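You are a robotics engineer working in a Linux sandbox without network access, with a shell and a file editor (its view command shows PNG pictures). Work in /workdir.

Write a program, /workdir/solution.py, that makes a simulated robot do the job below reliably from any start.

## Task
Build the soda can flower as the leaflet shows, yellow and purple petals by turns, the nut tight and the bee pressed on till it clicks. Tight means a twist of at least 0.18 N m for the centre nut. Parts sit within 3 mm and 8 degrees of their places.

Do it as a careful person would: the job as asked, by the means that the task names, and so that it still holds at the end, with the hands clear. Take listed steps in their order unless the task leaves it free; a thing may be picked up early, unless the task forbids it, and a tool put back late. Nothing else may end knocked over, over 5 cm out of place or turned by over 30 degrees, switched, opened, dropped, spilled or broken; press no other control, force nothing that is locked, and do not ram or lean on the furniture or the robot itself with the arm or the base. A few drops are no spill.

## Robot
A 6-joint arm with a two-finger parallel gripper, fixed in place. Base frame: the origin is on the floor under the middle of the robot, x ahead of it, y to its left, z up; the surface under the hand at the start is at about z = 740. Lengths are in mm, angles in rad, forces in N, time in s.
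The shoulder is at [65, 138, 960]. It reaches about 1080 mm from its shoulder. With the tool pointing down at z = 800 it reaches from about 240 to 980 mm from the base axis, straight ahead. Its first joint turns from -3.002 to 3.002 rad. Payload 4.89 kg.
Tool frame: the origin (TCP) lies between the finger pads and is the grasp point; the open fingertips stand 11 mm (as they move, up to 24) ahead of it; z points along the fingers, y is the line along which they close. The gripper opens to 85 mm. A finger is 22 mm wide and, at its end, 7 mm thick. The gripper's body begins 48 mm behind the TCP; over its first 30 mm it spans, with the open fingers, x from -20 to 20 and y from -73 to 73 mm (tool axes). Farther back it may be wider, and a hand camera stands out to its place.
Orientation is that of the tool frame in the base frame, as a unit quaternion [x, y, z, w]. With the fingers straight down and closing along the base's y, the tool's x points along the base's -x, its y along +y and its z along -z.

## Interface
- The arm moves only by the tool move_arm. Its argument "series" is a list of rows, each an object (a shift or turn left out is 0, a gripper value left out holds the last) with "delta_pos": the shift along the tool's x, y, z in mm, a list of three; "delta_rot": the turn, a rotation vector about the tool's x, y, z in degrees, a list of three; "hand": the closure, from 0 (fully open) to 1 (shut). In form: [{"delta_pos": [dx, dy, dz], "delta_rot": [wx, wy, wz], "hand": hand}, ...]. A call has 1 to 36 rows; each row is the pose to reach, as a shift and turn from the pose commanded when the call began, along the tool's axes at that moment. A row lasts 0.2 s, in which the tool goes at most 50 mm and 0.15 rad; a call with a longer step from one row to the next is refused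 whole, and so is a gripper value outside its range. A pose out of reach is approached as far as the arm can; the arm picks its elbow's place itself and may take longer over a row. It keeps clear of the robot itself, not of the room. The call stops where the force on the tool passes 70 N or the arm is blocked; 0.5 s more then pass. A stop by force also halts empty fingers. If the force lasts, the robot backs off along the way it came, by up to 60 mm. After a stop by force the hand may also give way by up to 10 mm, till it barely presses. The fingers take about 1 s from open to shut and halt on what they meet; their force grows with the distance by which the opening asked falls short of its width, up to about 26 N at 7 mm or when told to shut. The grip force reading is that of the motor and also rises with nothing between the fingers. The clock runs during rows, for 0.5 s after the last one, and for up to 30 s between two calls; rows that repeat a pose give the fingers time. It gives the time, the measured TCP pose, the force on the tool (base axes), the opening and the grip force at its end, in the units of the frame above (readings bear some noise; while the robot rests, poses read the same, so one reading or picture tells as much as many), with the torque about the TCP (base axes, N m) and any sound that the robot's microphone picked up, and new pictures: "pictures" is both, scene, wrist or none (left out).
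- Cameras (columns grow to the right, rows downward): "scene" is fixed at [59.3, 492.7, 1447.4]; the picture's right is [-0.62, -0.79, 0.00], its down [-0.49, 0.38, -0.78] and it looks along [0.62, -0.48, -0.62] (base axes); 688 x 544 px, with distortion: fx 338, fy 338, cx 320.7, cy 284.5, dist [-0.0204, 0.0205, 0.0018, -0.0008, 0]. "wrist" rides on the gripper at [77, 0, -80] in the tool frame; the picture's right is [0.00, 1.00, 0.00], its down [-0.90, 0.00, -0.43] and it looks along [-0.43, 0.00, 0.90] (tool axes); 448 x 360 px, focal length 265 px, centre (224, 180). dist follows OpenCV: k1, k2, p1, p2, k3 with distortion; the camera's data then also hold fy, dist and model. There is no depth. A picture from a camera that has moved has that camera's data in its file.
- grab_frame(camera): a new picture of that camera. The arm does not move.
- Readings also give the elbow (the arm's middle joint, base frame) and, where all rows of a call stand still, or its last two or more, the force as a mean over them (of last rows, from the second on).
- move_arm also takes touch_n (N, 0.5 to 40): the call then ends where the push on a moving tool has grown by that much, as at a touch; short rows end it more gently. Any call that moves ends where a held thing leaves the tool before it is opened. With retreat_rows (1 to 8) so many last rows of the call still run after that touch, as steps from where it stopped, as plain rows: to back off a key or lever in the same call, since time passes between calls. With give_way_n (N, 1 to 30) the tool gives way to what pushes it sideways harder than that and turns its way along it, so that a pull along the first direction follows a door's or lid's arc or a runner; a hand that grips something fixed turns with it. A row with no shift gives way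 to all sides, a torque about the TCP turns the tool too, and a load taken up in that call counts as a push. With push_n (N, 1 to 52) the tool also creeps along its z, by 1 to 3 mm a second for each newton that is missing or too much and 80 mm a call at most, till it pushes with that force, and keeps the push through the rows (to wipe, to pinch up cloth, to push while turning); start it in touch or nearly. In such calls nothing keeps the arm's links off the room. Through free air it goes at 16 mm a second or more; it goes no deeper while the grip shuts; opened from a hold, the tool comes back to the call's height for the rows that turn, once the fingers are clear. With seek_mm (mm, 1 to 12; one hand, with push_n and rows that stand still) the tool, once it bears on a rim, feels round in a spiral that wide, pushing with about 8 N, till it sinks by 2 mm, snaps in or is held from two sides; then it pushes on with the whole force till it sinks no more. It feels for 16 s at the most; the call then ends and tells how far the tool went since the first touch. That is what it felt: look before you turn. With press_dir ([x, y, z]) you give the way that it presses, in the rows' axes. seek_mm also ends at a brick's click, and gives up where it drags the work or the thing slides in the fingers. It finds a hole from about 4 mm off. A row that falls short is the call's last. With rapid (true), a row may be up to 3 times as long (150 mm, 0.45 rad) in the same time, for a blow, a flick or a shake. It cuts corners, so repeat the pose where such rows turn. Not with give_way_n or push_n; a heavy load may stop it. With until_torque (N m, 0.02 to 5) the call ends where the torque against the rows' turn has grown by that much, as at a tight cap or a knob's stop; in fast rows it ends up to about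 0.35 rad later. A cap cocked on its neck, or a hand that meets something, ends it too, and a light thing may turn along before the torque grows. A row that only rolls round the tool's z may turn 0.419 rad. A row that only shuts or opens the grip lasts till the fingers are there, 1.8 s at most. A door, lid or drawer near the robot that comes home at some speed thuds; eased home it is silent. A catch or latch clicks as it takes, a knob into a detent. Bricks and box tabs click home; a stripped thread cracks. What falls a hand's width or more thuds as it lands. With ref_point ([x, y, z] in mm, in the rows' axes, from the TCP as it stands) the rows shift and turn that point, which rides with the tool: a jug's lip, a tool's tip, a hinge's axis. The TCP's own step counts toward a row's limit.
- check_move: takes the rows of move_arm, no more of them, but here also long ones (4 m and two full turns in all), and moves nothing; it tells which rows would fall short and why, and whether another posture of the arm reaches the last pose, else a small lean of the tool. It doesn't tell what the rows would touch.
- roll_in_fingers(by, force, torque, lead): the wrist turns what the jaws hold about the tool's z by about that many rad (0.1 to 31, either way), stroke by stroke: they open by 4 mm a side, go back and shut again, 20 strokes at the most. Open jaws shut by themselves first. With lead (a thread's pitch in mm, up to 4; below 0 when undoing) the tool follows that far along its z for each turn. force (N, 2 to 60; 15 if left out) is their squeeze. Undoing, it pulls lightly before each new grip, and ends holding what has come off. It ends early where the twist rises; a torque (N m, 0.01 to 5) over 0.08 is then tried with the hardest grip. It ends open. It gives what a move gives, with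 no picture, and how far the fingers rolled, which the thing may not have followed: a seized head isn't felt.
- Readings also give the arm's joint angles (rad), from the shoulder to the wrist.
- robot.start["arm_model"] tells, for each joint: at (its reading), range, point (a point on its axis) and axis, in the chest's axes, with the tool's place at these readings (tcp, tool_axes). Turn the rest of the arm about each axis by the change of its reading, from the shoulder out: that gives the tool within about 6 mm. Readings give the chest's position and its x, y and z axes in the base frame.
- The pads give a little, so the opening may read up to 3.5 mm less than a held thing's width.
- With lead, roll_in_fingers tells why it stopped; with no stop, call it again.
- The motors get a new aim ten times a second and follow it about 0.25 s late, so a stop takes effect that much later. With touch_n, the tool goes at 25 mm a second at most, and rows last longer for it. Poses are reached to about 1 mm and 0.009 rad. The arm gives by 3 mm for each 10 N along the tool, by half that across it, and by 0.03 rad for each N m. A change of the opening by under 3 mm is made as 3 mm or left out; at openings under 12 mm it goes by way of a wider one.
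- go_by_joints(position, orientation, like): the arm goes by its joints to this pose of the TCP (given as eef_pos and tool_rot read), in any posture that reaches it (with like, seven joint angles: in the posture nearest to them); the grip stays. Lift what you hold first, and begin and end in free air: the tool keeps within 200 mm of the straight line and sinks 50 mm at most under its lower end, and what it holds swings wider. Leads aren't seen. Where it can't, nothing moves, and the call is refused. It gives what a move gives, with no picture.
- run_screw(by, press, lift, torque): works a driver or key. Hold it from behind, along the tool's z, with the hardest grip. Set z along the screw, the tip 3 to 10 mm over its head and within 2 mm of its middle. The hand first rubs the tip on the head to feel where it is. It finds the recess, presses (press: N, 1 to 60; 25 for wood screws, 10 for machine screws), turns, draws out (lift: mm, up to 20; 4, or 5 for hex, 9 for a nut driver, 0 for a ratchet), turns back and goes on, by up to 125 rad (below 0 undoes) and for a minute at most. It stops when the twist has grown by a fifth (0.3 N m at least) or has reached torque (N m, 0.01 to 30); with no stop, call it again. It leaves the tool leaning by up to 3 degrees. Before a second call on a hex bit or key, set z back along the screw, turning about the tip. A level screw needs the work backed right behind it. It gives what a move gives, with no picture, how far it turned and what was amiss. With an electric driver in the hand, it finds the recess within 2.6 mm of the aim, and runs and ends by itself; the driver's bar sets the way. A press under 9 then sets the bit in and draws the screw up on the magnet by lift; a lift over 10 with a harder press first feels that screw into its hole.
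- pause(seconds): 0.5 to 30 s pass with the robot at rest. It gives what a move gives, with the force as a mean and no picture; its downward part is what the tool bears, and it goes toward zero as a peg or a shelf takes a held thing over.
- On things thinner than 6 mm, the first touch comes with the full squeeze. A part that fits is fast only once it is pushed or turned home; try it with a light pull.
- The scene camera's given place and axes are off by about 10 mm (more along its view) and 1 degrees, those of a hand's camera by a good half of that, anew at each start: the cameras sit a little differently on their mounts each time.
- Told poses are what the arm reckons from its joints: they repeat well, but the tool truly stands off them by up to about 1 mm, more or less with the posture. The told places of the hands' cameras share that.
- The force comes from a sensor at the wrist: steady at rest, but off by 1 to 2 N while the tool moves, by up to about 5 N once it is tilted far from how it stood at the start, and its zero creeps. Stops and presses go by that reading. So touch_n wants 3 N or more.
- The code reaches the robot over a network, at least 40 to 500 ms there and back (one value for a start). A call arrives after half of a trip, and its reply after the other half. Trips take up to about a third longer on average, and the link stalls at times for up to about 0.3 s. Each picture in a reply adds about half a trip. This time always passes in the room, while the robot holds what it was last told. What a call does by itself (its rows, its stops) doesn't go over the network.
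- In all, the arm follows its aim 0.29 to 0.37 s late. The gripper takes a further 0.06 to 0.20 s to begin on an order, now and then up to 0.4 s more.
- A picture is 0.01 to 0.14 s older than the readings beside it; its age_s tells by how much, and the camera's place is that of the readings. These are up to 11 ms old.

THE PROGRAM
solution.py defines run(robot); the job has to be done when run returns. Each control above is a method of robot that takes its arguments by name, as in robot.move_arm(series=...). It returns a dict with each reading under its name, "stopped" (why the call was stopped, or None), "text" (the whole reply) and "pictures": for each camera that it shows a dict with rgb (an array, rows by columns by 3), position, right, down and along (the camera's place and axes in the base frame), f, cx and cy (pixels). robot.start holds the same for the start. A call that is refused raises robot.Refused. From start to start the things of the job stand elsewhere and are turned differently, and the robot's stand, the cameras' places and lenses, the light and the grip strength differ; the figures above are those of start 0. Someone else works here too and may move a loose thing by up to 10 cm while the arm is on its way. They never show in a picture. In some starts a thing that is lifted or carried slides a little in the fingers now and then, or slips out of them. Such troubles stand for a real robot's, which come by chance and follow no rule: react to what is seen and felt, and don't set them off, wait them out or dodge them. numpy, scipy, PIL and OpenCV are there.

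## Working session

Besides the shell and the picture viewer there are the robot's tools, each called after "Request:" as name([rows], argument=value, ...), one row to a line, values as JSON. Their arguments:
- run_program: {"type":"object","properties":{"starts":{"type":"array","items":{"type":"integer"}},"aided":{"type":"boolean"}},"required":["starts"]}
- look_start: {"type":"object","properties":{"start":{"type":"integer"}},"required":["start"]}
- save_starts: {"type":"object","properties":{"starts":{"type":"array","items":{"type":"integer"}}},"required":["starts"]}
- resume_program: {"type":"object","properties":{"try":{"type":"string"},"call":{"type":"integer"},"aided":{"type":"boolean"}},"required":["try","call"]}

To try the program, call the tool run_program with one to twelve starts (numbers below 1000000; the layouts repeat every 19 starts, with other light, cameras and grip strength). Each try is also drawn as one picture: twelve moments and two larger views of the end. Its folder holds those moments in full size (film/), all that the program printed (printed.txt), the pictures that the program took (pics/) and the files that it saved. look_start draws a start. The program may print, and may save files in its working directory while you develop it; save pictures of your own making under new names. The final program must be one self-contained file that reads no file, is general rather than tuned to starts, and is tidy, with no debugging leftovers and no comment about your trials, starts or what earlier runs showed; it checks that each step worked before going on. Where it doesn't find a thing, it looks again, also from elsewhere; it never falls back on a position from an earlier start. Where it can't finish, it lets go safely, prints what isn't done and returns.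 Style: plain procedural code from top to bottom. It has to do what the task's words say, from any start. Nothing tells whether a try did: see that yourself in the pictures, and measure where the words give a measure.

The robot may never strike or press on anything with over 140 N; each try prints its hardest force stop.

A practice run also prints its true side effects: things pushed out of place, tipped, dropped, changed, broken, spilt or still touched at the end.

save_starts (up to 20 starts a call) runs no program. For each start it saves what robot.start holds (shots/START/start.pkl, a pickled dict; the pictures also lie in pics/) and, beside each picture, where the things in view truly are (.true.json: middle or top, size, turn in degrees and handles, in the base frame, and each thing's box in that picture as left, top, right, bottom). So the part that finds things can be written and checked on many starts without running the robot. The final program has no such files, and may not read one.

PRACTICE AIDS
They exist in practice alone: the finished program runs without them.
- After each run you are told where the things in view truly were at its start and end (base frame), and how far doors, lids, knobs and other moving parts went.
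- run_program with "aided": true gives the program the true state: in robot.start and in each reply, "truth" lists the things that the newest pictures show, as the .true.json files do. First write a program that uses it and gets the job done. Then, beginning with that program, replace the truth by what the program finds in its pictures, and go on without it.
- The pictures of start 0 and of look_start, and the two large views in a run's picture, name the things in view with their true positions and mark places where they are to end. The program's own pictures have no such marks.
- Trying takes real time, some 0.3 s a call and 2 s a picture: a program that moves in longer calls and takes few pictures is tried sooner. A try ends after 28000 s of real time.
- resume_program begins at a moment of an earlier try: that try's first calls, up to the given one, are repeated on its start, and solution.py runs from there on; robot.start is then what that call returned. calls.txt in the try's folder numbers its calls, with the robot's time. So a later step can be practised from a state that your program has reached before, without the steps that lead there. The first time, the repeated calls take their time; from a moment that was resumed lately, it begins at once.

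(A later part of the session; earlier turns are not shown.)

```bash
cd /workdir && cat build.sh && wc -l src/*.py && cat src/10_head.py src/20_motion.py src/30_vision.py
```

```text
#!/bin/bash
cd /workdir; cat src/[0-9]*.py > solution.py; [ "$1" = dev ] && cat src/x_dev.py >> solution.py; python3 -c "import ast;ast.parse(open('solution.py').read())"; wc -l solution.py
   14 src/10_head.py
  198 src/20_motion.py
  208 src/30_vision.py
  222 src/40_parts.py
  133 src/50_survey.py
  232 src/60_plan.py
  389 src/70_actions.py
   81 src/80_run.py
   22 src/exp_survey.py
   14 src/exp_util.py
   75 src/x_dev.py
   46 src/x_exp1.py
   23 src/x_exp2.py
   26 src/x_exp3.py
   13 src/x_exp4.py
   29 src/x_exp5.py
   26 src/x_res.py
 1751 total
"""Builds the soda can flower with one arm and its wrist camera.

Lengths are in mm, angles in degrees unless a name says otherwise. A pose is a
pair (position, rotation matrix) in the base frame.
"""
from types import SimpleNamespace

import cv2
import numpy as np
from scipy.optimize import least_squares
from scipy.spatial import cKDTree
from scipy.spatial.distance import cdist
from scipy.spatial.transform import Rotation

# ---------------------------------------------------------------- geometry

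UP = np.array([0.0, 0.0, 1.0])
TOOL_DOWN = np.diag([-1.0, 1.0, -1.0])
CAMERA_AT = np.array([77.0, 0.0, -80.0])
CAMERA_AXES = np.array([[0.0, 1.0, 0.0], [-0.9028, 0.0, -0.43], [-0.43, 0.0, 0.9028]]).T

state = SimpleNamespace()


class Stuck(Exception):
    """The job cannot go on."""


class Setback(Exception):
    """A step did not work, or a thing is not where it was; a new look round may help."""


def unit(v):
    return v / (np.linalg.norm(v, axis=-1, keepdims=True) + 1e-12)


def wrap(angle, period=360.0):
    return (angle + period / 2) % period - period / 2


def turn(vector):
    """Rotation matrix of a rotation vector in degrees."""
    return Rotation.from_rotvec(np.radians(vector)).as_matrix()


def heading(v):
    return np.degrees(np.arctan2(v[1], v[0]))


def spoke(angle):
    """Level unit vectors at these headings."""
    a = np.radians(angle)
    return np.stack([np.cos(a), np.sin(a), 0.0 * a], -1)


def angle_between(a, b):
    return np.degrees(np.arccos(np.clip(unit(a) @ unit(b), -1, 1)))


def level(point, z):
    return np.array([point[0], point[1], z], float)


def apart(a, b):
    return np.hypot(a[0] - b[0], a[1] - b[1])


def attitude(yaw, pitch=0.0, roll=0.0):
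    return turn([0, 0, yaw]) @ turn([0, pitch, 0]) @ turn([roll, 0, 0])


def compose(outer, inner):
    return outer[0] + outer[1] @ inner[0], outer[1] @ inner[1]


def inverse(pose):
    return -pose[1].T @ pose[0], pose[1].T


def shifted(pose, shift):
    return pose[0] + shift, pose[1]


def backed(pose, distance):
    """The tool pose drawn back along its fingers."""
    return shifted(pose, -distance * pose[1][:, 2])


def swing(a, b):
    """The angle between two orientations."""
    return np.degrees(np.arccos(np.clip((np.trace(a.T @ b) - 1) / 2, -1, 1)))


def downward(yaw=0.0, pitch=0.0):
    """Tool pointing down; its camera looks along the heading yaw, raised by pitch."""
    return attitude(yaw, -pitch) @ TOOL_DOWN


def fingertip(gap):
    """How far the fingertips stand ahead of the TCP at this opening."""
    return np.interp(gap, [0, 14, 26, 43, 60, 85], [24.0, 24.1, 23.7, 22.2, 19.0, 11.0])


# ---------------------------------------------------------------- arm

def arm_posture(p, R):
    """First and last joint angle, spare reach, and points along the wrist and forearm."""
    centre = p - 242 * R[:, 2]
    out = centre - state.shoulder
    first = heading(out) - np.degrees(np.arcsin(min(1.0, 133.5 / np.hypot(out[0], out[1]))))
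    side = spoke(first + 90)
    inward = unit(np.cross(side, R[:, 2]))
    last = np.degrees(np.arctan2(np.cross(inward, R[:, 0]) @ R[:, 2], inward @ R[:, 0]))
    knuckle = centre + 100 * inward
    forearm_end = knuckle - 133.5 * side
    span = np.linalg.norm(forearm_end - state.shoulder)
    links = np.array([centre, knuckle, knuckle - 70 * side, forearm_end])
    return first, last, min(812 - span, span - 190), links


def lean_and_yaw(p, R):
    """Splits an orientation into a lean from the vertical and a yaw that the last joint can follow."""
    axis = np.cross(-UP, R[:, 2])
    lean = unit(axis) * angle_between(-UP, R[:, 2])
    yaw = heading((turn(-lean) @ R @ TOOL_DOWN)[:, 0])
    first, last, _, _ = arm_posture(p, R)
    return lean, first - last + wrap(yaw - first + last)


def poses_between(start, end, step=45.0):
    (p0, R0), (p1, R1) = start, end
    lean0, yaw0 = lean_and_yaw(p0, R0)
    lean1, yaw1 = lean_and_yaw(p1, R1)
    sweep = np.linalg.norm(lean1 - lean0) + abs(yaw1 - yaw0)
    count = int(max(1, np.ceil(np.linalg.norm(p1 - p0) / step), np.ceil(sweep / 7.8)))
    return [(p0 + s * (p1 - p0), turn(lean0 + s * (lean1 - lean0)) @ downward(yaw0 + s * (yaw1 - yaw0)))
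            for s in np.arange(1, count + 1) / count]


def tool_pose():
    return np.array(state.reply["eef_pos"], float), Rotation.from_quat(state.reply["tool_rot"]).as_matrix()


def finger_gap():
    return state.reply["finger_gap"]


def take_reply(reply, aim=None):
    """Keeps the reply and follows the commanded pose, which the rows are counted from."""
    state.reply = reply
    p, R = tool_pose()
    if aim is None or reply["stopped"] or np.linalg.norm(p - aim[0]) > 2.5:
        state.aim = (p, R)
    else:
        drift = Rotation.from_matrix(R @ aim[1].T).as_rotvec(degrees=True)
        state.aim = (aim[0] + 0.3 * (p - aim[0]), turn(0.3 * drift) @ aim[1])
    return reply


def run_poses(poses, gap=None, look=False, **options):
    """Drives through the poses; tells whether the arm got to the end."""
    for begin in range(0, len(poses), 36):
        p0, R0 = state.aim
        part = poses[begin:begin + 36]
        rows = [{"delta_pos": (R0.T @ (p - p0)).tolist(),
                 "delta_rot": Rotation.from_matrix(R0.T @ R).as_rotvec(degrees=True).tolist()} for p, R in part]
        if gap is not None:
            for row in rows:
                row["hand"] = float(np.clip(1 - gap / 85, 0, 1))
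        pictures = "wrist" if look and begin + 36 >= len(poses) else "none"
        reply = take_reply(state.robot.move_arm(series=rows, pictures=pictures, **options), part[-1])
        if state.load and "left the tool" in (reply["stopped"] or ""):
            raise Setback("the " + state.load.kind + " slipped out of the fingers")
        if reply["stopped"] or np.linalg.norm(tool_pose()[0] - part[-1][0]) > 8:
            return False
    return True


def move(pose, step=45.0, **options):
    """Straight move of the TCP."""
    poses = poses_between(state.aim, pose, step)
    return run_poses(poses + poses[-1:], **options)


def feel(pose, step=4.5, force=4):
    """Slow straight move that ends at a touch; tells whether it met nothing."""
    return run_poses(poses_between(state.aim, pose, step), touch_n=force)


def ease_down(pose, point, last_step, axes=np.eye(3), slack=(0.2, 0.2)):
    """Brings a point that rides with the tool exactly to its place at this tool pose.

    The joints stick, so the tool comes down the same way again and again until it stands true,
    within the slack along the first two axes, just above its place; then it takes the last step.
    """
    above, side = shifted(pose, last_step * UP), spoke(heading(pose[0]) + 90)
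    move(shifted(above, 6 * UP), step=12)
    for attempt in range(14):
        run_poses([shifted(above, 6 * UP + 3 * side), shifted(above, 6 * UP), shifted(above, 3.5 * UP), above, above])
        p, R = tool_pose()
        error = p + R @ point - above[0] - above[1] @ point
        if (abs(error @ axes)[:2] < np.array(slack) * (1 + attempt / 10)).all():
            break
        state.aim = shifted(state.aim, 0.3 * error)
    return run_poses([shifted(state.aim, -last_step * UP - error * (0.3, 0.3, 1))] * 2)


def set_gap(gap, look=False):
    run_poses([state.aim], gap=gap, look=look)
    return finger_gap()


# ---------------------------------------------------------------- pictures

# Colours as (log red/green, log blue/green, log green), each relative to the table top.
PALETTE = {
    "table": [(0.0, 0.0, 0.1), (0.0, -0.01, -0.35), (0.01, -0.01, -0.8)],
    "white": [(0.11, 0.11, 0.3)],
    "grey": [(0.125, 0.08, -0.15), (0.12, 0.08, -0.5)],
    "wood": [(0.25, -0.17, 0.15), (0.17, -0.06, 0.25), (0.31, -0.33, -0.3), (0.2, -0.42, -0.45)],
    "yellow": [(0.2, -1.2, -0.1), (0.13, -0.62, 0.25)],
    "green": [(-0.62, -0.46, -0.2), (-0.4, -0.25, -0.9), (-0.3, -0.27, 0.0)],
    "purple": [(0.45, 0.65, -0.85), (0.3, 0.42, 0.0)],
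    "brown": [(0.35, 0.0, -0.85), (0.25, 0.05, -0.7), (0.26, -0.05, -1.2)],
    "clay": [(0.62, -0.3, -0.2)],
    "black": [(0.12, 0.08, -1.55)],
}
FLAGS = {name: 1 << index for index, name in enumerate([*PALETTE, "dark", "hidden"])}
HIDDEN = FLAGS["hidden"]


def log_colours(rgb):
    red, green, blue = cv2.split(np.log(rgb.astype(np.float32) + 12))
    return cv2.merge([red - green, blue - green, green])


def table_tint(pictures):
    """The commonest greenish tint in the pictures."""
    tints = np.concatenate([log_colours(rgb[:220:4, ::4]).reshape(-1, 3)[:, :2] for rgb in pictures])
    tint = np.median(tints[(tints[:, 0] < 0) & (tints[:, 1] < 0.05)], 0)
    return np.median(tints[np.linalg.norm(tints - tint, axis=1) < 0.06], 0)


def colour_labels(rgb):
    """Flags each pixel with its nearest colour, and as dark where it is darker than all round it."""
    colours = log_colours(cv2.GaussianBlur(rgb, (0, 0), 0.6))
    colours[..., :2] -= state.tint
    table = np.hypot(colours[..., 0], colours[..., 1]) < 0.06
    colours[..., 2] -= np.percentile(colours[table, 2], 60) if table.sum() > 500 else np.log(170)
    scale = np.float32([1.0, 0.6, 0.25])
    samples = np.float32([sample for name in PALETTE for sample in PALETTE[name]]) * scale
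    owner = np.uint16([FLAGS[name] for name in PALETTE for _ in PALETTE[name]])
    nearness = (colours * scale).reshape(-1, 3) @ samples.T - (samples ** 2).sum(1) / 2
    light = cv2.GaussianBlur(rgb.max(2), (0, 0), 0.6)
    dark = light < 0.68 * cv2.morphologyEx(light, cv2.MORPH_CLOSE, disc(13))
    return owner[nearness.argmax(1)].reshape(rgb.shape[:2]) | np.uint16(FLAGS["dark"]) * dark


def take_view(reply):
    """The wrist picture of a reply, with its colour labels and the pose of tool and camera."""
    picture = reply["pictures"]["wrist"]
    told = np.column_stack([picture["right"], picture["down"], picture["along"]])
    view = SimpleNamespace(p=np.array(reply["eef_pos"], float), R=Rotation.from_matrix(told @ CAMERA_AXES.T).as_matrix(),
                           gap=reply["finger_gap"], f=picture["f"], middle=np.array([picture["cx"], picture["cy"]]),
                           smooth=cv2.GaussianBlur(picture["rgb"].astype(np.float32), (0, 0), 0.7),
                           labels=colour_labels(picture["rgb"]))
    place_camera(view, state.mount)
    half, tip = view.gap / 2, fingertip(view.gap)
    for side in (-1, 1):
        corners = [(x, side * y, z) for x in (-12, 12) for y, z in
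                   [(half - 0.7, tip + 1), (half + 8.5, tip + 1), (half + 20, tip - 50), (half - 0.7, tip - 50)]]
        pixels = np.round(project(view, view.p + np.array(corners) @ view.R.T)).astype(np.int32)
        cv2.fillConvexPoly(view.labels, cv2.convexHull(pixels), HIDDEN)
    view.labels[[0, -1]] = view.labels[:, [0, -1]] = HIDDEN
    return view


def place_camera(view, mount):
    """Sets the view's camera by the mount's error: a shift and a turn in the camera's own axes."""
    axes = view.R @ CAMERA_AXES
    view.eye = view.p + view.R @ CAMERA_AT + axes @ mount[:3]
    view.axes = axes @ turn(mount[3:])


def in_hand(view):
    """The view in the tool's frame, for measuring what the fingers hold."""
    return SimpleNamespace(**{**vars(view), "eye": (view.eye - view.p) @ view.R, "axes": view.R.T @ view.axes})


def without_wood(view):
    """The view with the colour of wood taken out, so that light and shade on wood make no edges."""
    wooden = among(view.labels, "wood")
    wood = unit(np.median(view.smooth[wooden], 0)) if wooden.any() else np.zeros(3)
    return SimpleNamespace(**{**vars(view), "smooth": np.float32(view.smooth - (view.smooth @ wood)[..., None] * wood)})


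def project(view, points):
    local = (points - view.eye) @ view.axes
    return view.middle + view.f * local[..., :2] / np.maximum(local[..., 2:], 1.0)


def on_level(view, pixels, z):
    """Where the lines of sight through these pixels meet the height z."""
    rays = np.insert((pixels - view.middle) / view.f, 2, 1.0, axis=-1) @ view.axes.T
    return view.eye + rays * (z - view.eye[2]) / np.minimum(rays[..., 2:], -0.05)


def labels_at(view, points):
    pixels = (project(view, points) + 0.5).astype(np.int32)
    rows, columns = view.labels.shape
    return view.labels[pixels[..., 1].clip(0, rows - 1), pixels[..., 0].clip(0, columns - 1)]


def among(labels, names):
    return labels & sum(FLAGS[name] for name in names.split()) > 0


def disc(radius):
    return cv2.getStructuringElement(cv2.MORPH_ELLIPSE, (2 * radius + 1, 2 * radius + 1))


def blobs(view, names, z, least, most):
    """Middles of the patches of these colours that cover so many square mm at the height z."""
    mask = cv2.morphologyEx(among(view.labels, names).astype(np.uint8), cv2.MORPH_OPEN, np.ones((2, 2), np.uint8))
    found = []
    for contour in cv2.findContours(mask, cv2.RETR_LIST, cv2.CHAIN_APPROX_SIMPLE)[0]:
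        if len(contour) > 2 and cv2.contourArea(contour, oriented=True) < 0:
            rim = on_level(view, cv2.convexHull(contour)[:, 0].astype(float), z)
            moments = cv2.moments(rim[:, :2].astype(np.float32))
            if least < moments["m00"] < most:
                found.append([moments["m10"] / moments["m00"], moments["m01"] / moments["m00"], z])
    return found


# ---------------------------------------------------------------- fitting shapes to pictures

def colour_match(marks, positions, rotations, views):
    """For each pose, how well every group of marked points shows its colours: 0 to 1."""
    score = np.ones(len(positions))
    for points, names in marks:
        world = points @ rotations.transpose(0, 2, 1) + positions[:, None]
        labels = np.concatenate([labels_at(view, world) for view in views], 1)
        seen = np.maximum((labels != HIDDEN).sum(1), 0.5 * len(points))
        score *= 0.03 + 0.97 * among(labels, names).sum(1) / seen
    return score ** (1 / len(marks))


def pose_match(marks, pose, views):
    return colour_match(marks, pose[0][None], pose[1][None], views)[0]


def search_pose(marks, guesses, views, spread, frame=np.eye(3), tries=160):
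    """Random search round the best guess; spread holds three shifts and three turns in the frame's axes."""
    positions, rotations = np.array([g[0] for g in guesses]), np.array([g[1] for g in guesses])
    best = colour_match(marks, positions, rotations, views).argmax()
    p, R = positions[best], rotations[best]
    random = np.random.default_rng(0)
    for share in (1.0, 0.7, 0.45, 0.3, 0.18):
        steps = random.normal(size=(tries, 6)) * spread * share
        steps[0] = 0
        steps = (steps.reshape(-1, 3) @ frame.T).reshape(-1, 6)
        scores = colour_match(marks, p + steps[:, :3], turn(steps[:, 3:]) @ R, views)
        step = steps[scores >= max(np.sort(scores)[-8], scores.max() - 0.04)].mean(0)
        p, R = p + step[:3], turn(step[3:]) @ R
    return pose_match(marks, (p, R), views), (p, R)


def edges_near(view, points, tangents, reach):
    """The strongest edge within reach pixels across each point: its pixel, normal and weight."""
    pixels = project(view, points)
    normals = unit(project(view, points + 0.1 * tangents) - pixels)[:, ::-1] * [-1, 1]
    steps = np.arange(-reach - 1, reach + 1.01, 0.25)
    grid = (pixels[:, None] + normals[:, None] * steps[:, None]).astype(np.float32)
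    profile = cv2.remap(view.smooth, grid[..., 0], grid[..., 1], cv2.INTER_CUBIC)
    slope, steps = np.linalg.norm(profile[:, 8:] - profile[:, :-8], axis=2), steps[4:-4]
    peak = (slope * np.exp(-(steps / reach) ** 2 / 2)).argmax(1)
    strength = slope[np.arange(len(peak)), peak]
    crest = (abs(steps - steps[peak][:, None]) <= 1) * np.maximum(slope - 0.6 * strength[:, None], 0) + 1e-9
    offset = (crest * steps).sum(1) / crest.sum(1)
    weight = np.clip((strength - 8) / 35, 0, 1) * (abs(steps[peak]) < reach)
    return pixels + normals * offset[:, None], normals, weight


def visible_outline(outline, pose, view):
    """Points and tangents of the outline, in the base frame, that the fingers leave in view."""
    p, R = pose
    points, tangents = outline(R.T @ (view.eye - p))
    points, tangents = points @ R.T + p, tangents @ R.T
    seen = labels_at(view, points) != HIDDEN
    return points[seen], tangents[seen]


def fit_pose(outline, guess, views, spread, frame=np.eye(3), reaches=(4, 3, 2, 1.5)):
    """Fits the outline to the edges in the views; gives the share of it that lies on an edge, and the pose."""
    prior = np.kron(np.eye(2), frame) * spread
    x, pose, share = np.zeros(6), guess, 0.0
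    for reach in reaches:
        rows, errors, weights = [], [], []
        for view in views:
            points, tangents = visible_outline(outline, pose, view)
            if len(points):
                pixels, normals, weight = edges_near(view, points, tangents, reach)
                here = project(view, points)
                pull = np.stack([((project(view, points + 0.01 * e) - here) * normals).sum(1) * 100 for e in np.eye(3)], 1)
                rows.append(np.hstack([pull, np.radians(np.cross(points - pose[0], pull))]) @ prior)
                errors.append(((pixels - here) * normals).sum(1))
                weights.append(weight)
        if sum(map(len, rows)) < 12:
            return 0.0, guess
        rows, weights = np.vstack(rows), np.concatenate(weights)
        targets = np.concatenate(errors) + rows @ x
        for scale in (reach / 2, reach / 3, reach / 4, reach / 4):
            trust = weights / (1 + ((targets - rows @ x) / scale) ** 2)
            x = np.linalg.solve(rows.T * trust @ rows + np.eye(6), rows.T @ (trust * targets))
        step = prior @ x
        pose = guess[0] + step[:3], turn(step[3:]) @ guess[1]
        share = np.mean((abs(targets - rows @ x) < 0.9) & (weights > 0.15))
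    return share, pose
```

```bash
cd /workdir && cat src/40_parts.py src/50_survey.py
```

```text
# ---------------------------------------------------------------- shapes of the parts
# A ring part's origin is the middle of its underside. A petal's origin is the foot of its
# knob, with z up the knob and x towards the blade.

TABLE_Z, STEM_TOP, HUB_THICK, SLOT_RADIUS, DOME_HOLE = 740.0, 934.0, 14.0, 44.0, 13.0
KNOB_RADIUS, KNOB_HEIGHT = 6.27, 16.45
TAB = np.array([4.77, 2.4, -11.7])
TAB_END = TAB * UP
SLOT = np.array([5.3, 2.75])

# Blades as stations along x, with the half width and the height of the edge there.
PETAL_BLADE = ([7, 14, 22, 30, 38, 46, 54, 60, 65, 68], [5.1, 7.7, 11.6, 14.5, 16.05, 15.7, 13.2, 9.5, 5.3, 2.2],
               [3.1, 5.85, 8.45, 11.05, 13.2, 14.9, 15.85, 16.3, 16.5, 16.5])
LEAF_BLADE = ([14, 22, 30, 38, 46, 54, 60, 65], [6.5, 9.9, 12.6, 14.0, 13.6, 10.7, 7.4, 3.3],
              [4.4, 6.7, 8.8, 10.8, 12.8, 13.3, 13.6, 13.4])
SEPAL_BLADE = [13, 18, 23, 28, 33], [5.3, 6.6, 7.2, 6.9, 5.1], [3.8, 4.7, 5.7, 6.5, 6.8]


def ring(radius, z, count=12, first=0.0):
    return radius * spoke(first + np.arange(count) * 360 / count) + z * UP


def arms(radii, z, count):
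    return np.vstack([ring(radius, z, count) for radius in radii])


def arc(radius, z, angles):
    return radius * spoke(angles) + z * UP, spoke(angles + 90)


def circle(radius, z, count=28):
    return arc(radius, z, np.arange(count) * 360 / count)


def flanks(radius, heights, eye):
    """The two sides of an upright cylinder as the eye sees them."""
    aside = np.degrees(np.arccos(min(1.0, radius / np.hypot(eye[0], eye[1]))))
    points = np.array([radius * spoke(heading(eye) + s * aside) + z * UP for s in (-1, 1) for z in heights])
    return points, np.tile(UP, (len(points), 1))


def joined(*curves):
    return np.vstack([c[0] for c in curves]), np.vstack([c[1] for c in curves])


def blade(xs, across, margin=0.0, form=PETAL_BLADE):
    """Points on a blade; across runs from -1 to 1."""
    stations, halves, heights = form
    return np.array([[x, a * (np.interp(x, stations, halves) + margin), np.interp(x, stations, heights)]
                     for x in xs for a in across])


def knob_outline(eye):
    far_top = arc(KNOB_RADIUS, KNOB_HEIGHT, heading(-eye) + np.linspace(-70, 70, 11))
    near_foot = arc(KNOB_RADIUS, 0.0, heading(eye) + np.linspace(-60, 60, 7))
    return joined(far_top, near_foot, flanks(KNOB_RADIUS, np.linspace(3, 15, 7), eye))


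def tab_outline(eye):
    """The tab's two outer edges and the lower end of the face that is turned to the eye, as far as the knob leaves them in sight."""
    corners = np.array([TAB * (x, y, 0) for x in (-1, 1) for y in (-1, 1)])
    corners = corners[np.argsort(np.cross(unit(eye), unit(eye - corners))[:, 2])]
    sides = [corner + z * UP for corner in corners[[0, -1]] for z in np.linspace(-10.5, -5, 6)]
    near = TAB * np.sign(eye) * ((1, 0, 0) if abs(eye[0]) > abs(eye[1]) else (0, 1, 0))
    along = np.cross(UP, unit(near))
    points = np.array(sides + [near + TAB_END + s * along * TAB for s in np.linspace(-0.5, 0.5, 9)])
    passing = points - (eye - points) * points[:, 2:] / np.maximum(eye[2] - points[:, 2:], 1e-6)
    seen = np.hypot(passing[:, 0], passing[:, 1]) > KNOB_RADIUS + 0.8
    return points[seen], np.array([UP] * 12 + [along] * 9)[seen]


def blade_edges(xs, form=PETAL_BLADE):
    behind, points, ahead = (blade(xs + step, (-1, 1), 0.0, form) for step in (-2, 0, 2))
    return points, unit(ahead - behind)


def collar_outline(form, count, height):
    """The top of a collar and the edges of the blades round it."""
    points, tangents = blade_edges(np.arange(form[0][0], form[0][-1], 4.0), form)
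    blades = [(points @ attitude(yaw).T, tangents @ attitude(yaw).T) for yaw in np.arange(count) * 360 / count]
    return joined(*blades, circle(9, height), circle(4.4, height - 1, 16))


def petal_outline(eye):
    return joined(blade_edges(np.linspace(10, 64, 19)), knob_outline(eye))


def held_petal_outline(eye):
    """What shows of a petal between the fingers: the tab, the knob's rims and the blade's point."""
    far_top = arc(KNOB_RADIUS, KNOB_HEIGHT, heading(-eye) + np.linspace(-60, 60, 9))
    shoulders = arc(KNOB_RADIUS, 0.0, heading(eye) + np.array([-70, -60, -50, -40, 40, 50, 60, 70]))
    return joined(tab_outline(eye), far_top, shoulders, blade_edges(np.linspace(54, 66, 5)))


def slot_outline(index):
    out, along = spoke(36 * index), spoke(36 * index + 90)
    points = [(SLOT_RADIUS + r) * out + s * SLOT[1] * along for r in (-3, -1, 1, 3) for s in (-1, 1)]
    points += [(SLOT_RADIUS + r * SLOT[0]) * out + s * along for r in (-1, 1) for s in (-0.8, 0.8)]
    return np.array(points) + (HUB_THICK - 0.9) * UP, np.array([out] * 8 + [along] * 4)


def hub_outline(eye, free=range(10)):
    points, tangents = circle(54.65, HUB_THICK, 20)
    return joined((points - 4 * tangents, tangents), (points + 4 * tangents, tangents), *map(slot_outline, free))


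def slot_window(index, eye):
    """The edges of the patch in which the eye sees through a slot."""
    middle, axes = SLOT_RADIUS * spoke(36 * index), attitude(36 * index)
    eye = (eye - middle) @ axes
    sides = [(x, s * SLOT[1], 0) for x in np.arange(-4.5, 4.6, 0.5) for s in (-1, 1)]
    ends = [(s * SLOT[0], y, 0) for y in (-1.5, -0.5, 0.5, 1.5) for s in (-1, 1)]
    along = np.array([(1.0, 0, 0)] * len(sides) + [(0, 1.0, 0)] * len(ends))
    edges = []
    for z, other in ((HUB_THICK - 1, 0), (0, HUB_THICK - 1)):
        rim = np.array(sides + ends) + z * UP
        passing = rim + (eye - rim) * (other - z) / (eye[2] - z)
        seen = (abs(passing[:, :2]) < SLOT - 0.8 * along[:, :2]).all(1)
        edges.append((rim[seen] @ axes.T + middle, along[seen] @ axes.T))
    return joined(*edges)


def raised_hub_outline(eye, free):
    """The hub against what lies below it: its rim and the windows of its free slots."""
    points, tangents = circle(54.65, HUB_THICK, 20)
    return joined(*[(points + s * tangents, tangents) for s in (-6.5, -4, 4, 6.5)], *[slot_window(index, eye) for index in free])


def wing_points(grow, count):
    a = np.radians(np.arange(count) * 360 / count)
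    return np.vstack([np.column_stack([-1.0 + grow * 7.0 * np.cos(a), side * (12.2 + grow * 10.8 * np.sin(a)),
                                       27.4 + 0 * a]) for side in (-1, 1)])


def bee_outline(eye):
    points = wing_points(1.0, 20)
    tangents = np.vstack([np.roll(wing, 1, 0) - np.roll(wing, -1, 0) for wing in np.split(points, 2)])
    return points, unit(tangents)


def stand_outline(eye):
    return joined(circle(66.0, 54.0, 48), circle(57.0, 53.0, 32))


def stem_outline(eye):
    top = STEM_TOP - TABLE_Z
    return joined(flanks(4.0, top - np.arange(2, 11, 2), eye), arc(4.0, top - 0.8, heading(-eye) + np.linspace(-80, 80, 13)))


KNOB_MARKS = np.vstack([ring(3.5, z, 4) for z in (4, 9, 14)])
ANY_BUT = {name: " ".join(other for other in PALETTE if other != name) for name in PALETTE}


def slot_match(hub, views):
    """How well the views show a slot's mouth or a knob at each of the hub's ten places."""
    mouth = np.array([(x, y, -0.5) for x in (-3, 0, 3) for y in (-1.5, 1.5)])
    seats = SLOT_RADIUS * spoke(36 * np.arange(10)) + HUB_THICK * UP
    poses = hub[0] + seats @ hub[1].T, np.array([hub[1] @ attitude(36 * index) for index in range(10)])
    return np.maximum(colour_match([(mouth, ANY_BUT["wood"] + " dark")], *poses, views),
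                      colour_match([(KNOB_MARKS, "brown black")], *poses, views)).mean()


def petal_marks(colour):
    return [(KNOB_MARKS, "brown black"),
            (blade((14, 20, 27, 34, 41, 48, 54), (-0.7, -0.25, 0.25, 0.7)), colour + " white"),
            (blade((16, 24, 32, 40, 48, 56, 63), (-1, 1), 3.5), ANY_BUT[colour].replace("white", ""))]


# marks: groups of points with the colours they show. seeds: colours, height and area of the patch
# that gives a part away. period: the turn after which it looks the same. width, opening, tips: how
# it is gripped. bulk: spheres (x, y, z, radius) that cover it.
SHAPES = {
    "spacer": SimpleNamespace(
        marks=[(ring(7, 16), "wood yellow"), (ring(1.2, 15, 4), "dark"), (ring(19, 8), "table")],
        outline=lambda eye: joined(circle(8.5, 16), circle(4.4, 15, 16)), seeds=[("wood yellow", 9, 120, 700)],
        period=0, height=16, width=16.5, opening=34, tips=5, bulk=[(0, 0, 8, 11)]),
    "leaves": SimpleNamespace(
        marks=[(np.array([(s * x, y, 7) for s in (-1, 1) for x in (30, 40, 50) for y in (-6, 0, 6)]), "green white"),
               (ring(1.2, 11, 4), "dark"),
               (np.array([(x, s * y, 7) for s in (-1, 1) for x, y in ((-45, 21), (-18, 16), (0, 19), (18, 16), (45, 21))]), "table")],
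        outline=lambda eye: collar_outline(LEAF_BLADE, 2, 12), seeds=[("green white", 8, 1500, 4200)],
        period=180, height=12, width=17.9, opening=34, tips=4, bulk=[(x, 0, 6, 14) for x in range(-56, 57, 16)]),
    "calyx": SimpleNamespace(
        marks=[(arms((17, 23, 29), 9, 5), "green white"), (ring(1.2, 15, 4), "dark"),
               (np.vstack([ring(30, 9, 5, 36), ring(48, 9, 10)]), "table")],
        outline=lambda eye: collar_outline(SEPAL_BLADE, 5, 16), seeds=[("green white", 9, 1500, 4800)],
        period=72, height=16, width=17.7, opening=30, tips=9, bulk=[(*point, 13) for point in arms((10, 28), 6, 5)]),
    "hub": SimpleNamespace(
        marks=[(np.vstack([ring(28, 14), ring(46, 14, 10, 18)]), "wood yellow white"),
               (arms((42, 44, 46), 13.5, 10), "dark"), (ring(66, 7, 16), ANY_BUT["wood"])],
        outline=hub_outline, seeds=[("wood white", 12, 7500, 13000)],
        period=36, height=26, width=26, opening=42, tips=16, bulk=[(*point, 7) for point in arms((24, 37, 48), 7, 20)] + [(0, 0, 13, 14)]),
    "dome": SimpleNamespace(
        marks=[(arms((9, 17), 14, 8), "white grey"), (ring(1.2, 13.6, 4), "dark"), (ring(35, 8, 16), "table")],
        outline=lambda eye: joined(circle(4.4, 13.6), circle(21.5, 16)), seeds=[("white grey", 12, 1100, 3200)],
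        period=0, height=16, width=52, opening=68, tips=6, bulk=[(*point, 13) for point in ring(15, 8, 6)]),
    "nut": SimpleNamespace(
        marks=[(ring(10, 14), "brown"), (ring(1.2, 13.5, 4), "dark"), (ring(23, 8, 16), "table")],
        outline=lambda eye: joined(circle(13.7, 14, 36), circle(4.2, 14, 16)), seeds=[("brown black", 9, 450, 1300)],
        period=0, height=14, width=27.5, opening=44, tips=3.5, bulk=[(0, 0, 7, 15)]),
    "bee": SimpleNamespace(
        marks=[(wing_points(0.55, 8), "white grey"), (ring(1.8, 21, 5) + [11.6, 0, 0], "dark"),
               (ring(1.8, 21, 5) + [-9.5, 0, 0], "yellow wood"), (ring(34, 20, 16), "table")],
        outline=bee_outline, seeds=[("white yellow", 26, 120, 1300)],
        period=360, height=29, width=47.6, opening=66, tips=12, bulk=[(0, y, 22, 12) for y in (-13, 0, 13)] + [(0, 0, 8, 10)]),
    "stand": SimpleNamespace(
        marks=[(ring(62, 54, 24), "clay brown"), (arms((25, 45), 52, 8), "grey")],
        outline=stand_outline, seeds=[("clay", 50, 11000, 20000)], period=0,
        bulk=[(*point, 14) for z in (14, 40) for point in arms((25, 52), z, 20)] + [(0, 0, z, 5) for z in range(60, 191, 10)]),
}
for colour in ("yellow", "purple"):
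    SHAPES[colour] = SimpleNamespace(
        marks=petal_marks(colour), outline=petal_outline, seeds=[(colour, 22, 250, 2200)], period=360, width=12.7, opening=21,
        tips=6.5, bulk=[(0, 0, 9, 8), (0, 0, -6, 6)] + [(*point, 6) for point in blade(range(16, 68, 10), (-0.6, 0.6))])
# A petal on its side shows little more than knob and tab from above.
SHAPES["lying"] = SimpleNamespace(
    **{**vars(SHAPES["yellow"]), "seeds": [("wood", 15, 40, 330), ("brown", 15, 80, 400)], "outline": lambda eye: joined(knob_outline(eye), tab_outline(eye)),
       "marks": [(KNOB_MARKS, "brown black"), (np.array([(x, 0, z) for x in (-2.5, 2.5) for z in (-9, -6, -3)]), "wood"),
                 (np.array([(x, 0, z) for x in (-13, 13) for z in (-10, -4, 13, 19)] + [(0, 0, 26)]), "table"),
                 (np.array([(x, 0, z) for x in (-9, 9) for z in (-10, -6)] + [(0, 0, -17)]), ANY_BUT["wood"])]})


# ---------------------------------------------------------------- finding the parts

CELL = 6.0
GRID = np.stack(np.meshgrid(np.arange(180, 1230, CELL), np.arange(-860, 600, CELL), [TABLE_Z], indexing="ij"), -1)[:, :, 0]
NEEDED = {"stand": 1, "hub": 1, "spacer": 3, "leaves": 2, "calyx": 1, "dome": 1, "nut": 1, "bee": 1, "yellow": 5, "purple": 5}
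PETALS = ("yellow", "purple")
FLAT = np.array([1.0, 1.0, 0.0, 0.0, 0.0, 1.0])


def cell_of(point):
    index = np.round((np.asarray(point)[:2] - GRID[0, 0, :2]) / CELL).astype(int)
    return tuple(np.clip(index, 0, np.array(GRID.shape[:2]) - 1))


def morph(mask, operation, radius):
    return cv2.morphologyEx(mask.astype(np.uint8), operation, disc(round(radius / CELL))) > 0


def map_table(views):
    """Maps where the table is, where it is bare, and where wood, paper or something big stands on it."""
    labels = np.array([labels_at(view, GRID) for view in views])
    seen = np.maximum((labels != HIDDEN).sum(0), 1)
    bare = morph(among(labels, "table").sum(0) > 0.2 * seen, cv2.MORPH_OPEN, 6)
    _, patches, stats, _ = cv2.connectedComponentsWithStats(bare.astype(np.uint8))
    bare = patches == 1 + stats[1:, cv2.CC_STAT_AREA].argmax()
    corners = cv2.boxPoints(cv2.minAreaRect(cv2.findNonZero(bare.astype(np.uint8))))
    top = cv2.fillConvexPoly(np.zeros(bare.shape, np.uint8), np.round(corners).astype(np.int32), 1) > 0
    covered = top & ~morph(bare, cv2.MORPH_OPEN, 12)
    big = morph(morph(covered, cv2.MORPH_OPEN, 80), cv2.MORPH_DILATE, 36) & covered
    wood = sum(among(labels_at(view, GRID + 19 * UP), "wood") for view in views) > 0.55 * seen
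    state.table = SimpleNamespace(top=top, bare=bare, big=big, wood=wood, white=among(labels, "white grey").sum(0) > 0.5 * seen)


def views_of(point, views, count):
    """The nearest views that show the point and what is round it."""
    showing = [view for view in views if np.mean(labels_at(view, point + ring(25, 0, 6)) != HIDDEN) > 0.8]
    return sorted(showing, key=lambda view: np.linalg.norm(view.eye - point))[:count]


def seeds_for(kind, views):
    """Places on the table where patches of the part's colours lie."""
    near_table = morph(state.table.bare, cv2.MORPH_DILATE, 72) & ~state.table.big
    seeds = []
    for names, height, least, most in SHAPES[kind].seeds:
        points = np.array([point for view in views for point in blobs(view, names, TABLE_Z + height, least, most)
                           if near_table[cell_of(point)] and angle_between(view.eye - point, UP) < 50])
        while len(points):
            near = np.linalg.norm(points[:, None] - points, axis=2) < 8 + np.sqrt(least) / 6
            group = near[near.sum(1).argmax()]
            seeds.append(points[group].mean(0))
            points = points[~group]
    return seeds


def middle_of(kind, pose):
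    """The point of a part that its patch of colour is centred on."""
    return pose[0] + pose[1] @ ([38, 0, 12] if kind in PETALS else [0, 0, 2] if kind == "lying" else [0, 0, 0])


def search_part(kind, seed, views):
    """The best match for a part near the seed, from the colours alone."""
    shape = SHAPES[kind]
    if kind in PETALS:
        turns = [(attitude(yaw, pitch), z) for yaw in range(0, 360, 12) for pitch, z in ((3, 31), (4, 22), (22, 10), (42, -2))]
        spread = [2.5, 2.5, 2.5, 5, 5, 4]
    elif kind == "lying":
        turns = [(attitude(yaw, 0, 90), 14) for yaw in range(0, 360, 15)]
        spread = [2, 2, 0.5, 0, 0, 6]
    else:
        turns = [(attitude(yaw), 0) for yaw in np.arange(0, shape.period or 1, 3 if kind == "hub" else 12)]
        spread = [3, 3, 0, 0, 0, 5 if shape.period else 0]
    guesses = [(level(seed, TABLE_Z + z) + shift - middle_of(kind, (0, R)), R)
               for R, z in turns for shift in [0 * UP, *ring(4.5, 0, 6), *ring(9, 0, 10)]]
    return search_pose(shape.marks, guesses, views, spread)


def measure_part(kind, pose, views):
    """Fits a loose part to the views; gives how sure the fit is, and the pose."""
    shape = SHAPES[kind]
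    if kind in PETALS:
        spread = [4, 4, 3, 5, 5, 6]
    else:
        spread = [4, 4, 0.3, 0.01, 0.01, 6 if shape.period else 0.01]
    share, pose = fit_pose(shape.outline, pose, views, spread, reaches=(3, 2, 1.5))
    return pose_match(shape.marks, pose, views) ** 2 * (0.5 + 0.5 * share), pose


def find_parts(kind, views, least, count=4):
    """All parts of a kind that the views show, the surest first; each is fitted to so many views."""
    found = []
    for seed in seeds_for(kind, views):
        near = views_of(seed, views, count)
        score, pose = search_part(kind, seed, near) if near else (0, None)
        if score ** 2 > least:
            score, pose = measure_part(kind, pose, near)
            found.append(SimpleNamespace(kind=kind, score=score, pose=pose))
    parts = []
    for part in sorted(found, key=lambda part: -part.score):
        if part.score > least and all(apart(middle_of(kind, part.pose), middle_of(kind, other.pose)) > 18 for other in parts):
            parts.append(part)
    return parts


# ---------------------------------------------------------------- calibration

def calibrate(views, hub):
    """Finds how the camera really sits on the hand from the hub's slots, seen from all sides."""
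    def hub_pose(x):
        return hub.pose[0] + [x[6], x[7], 0.0], turn([0, 0, x[8]]) @ hub.pose[1]

    points, tangents = hub_outline(UP)
    sightings = []
    for view in views:
        score, pose = search_part("hub", hub.pose[0], [view])
        share, (p, R) = fit_pose(hub_outline, pose, [view], [5, 5, 15, 1, 1, 3], reaches=(2.5, 2, 1.5))
        if score > 0.6 and share > 0.6:
            R = R @ turn([0, 0, -36 * round(heading(hub.pose[1].T @ R[:, 0]) / 36)])
            pixels, normals, weight = edges_near(view, points @ R.T + p, tangents @ R.T, 1.5)
            sightings.append((view, pixels, normals, weight * (labels_at(view, points @ R.T + p) != HIDDEN)))

    def misfit(x):
        p, R = hub_pose(x)
        errors = [x[:6] / [8, 8, 12, 0.7, 0.7, 0.7]]
        for view, pixels, normals, weight in sightings:
            place_camera(view, x[:6])
            errors.append(((project(view, points @ R.T + p) - pixels) * normals).sum(1) * weight)
        return np.concatenate(errors)

    result = least_squares(misfit, np.r_[state.mount, 0, 0, 0], loss="soft_l1", f_scale=0.5)
    state.mount, hub.pose = result.x[:6], hub_pose(result.x)
    return len(sightings), np.median(abs(result.fun))
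```

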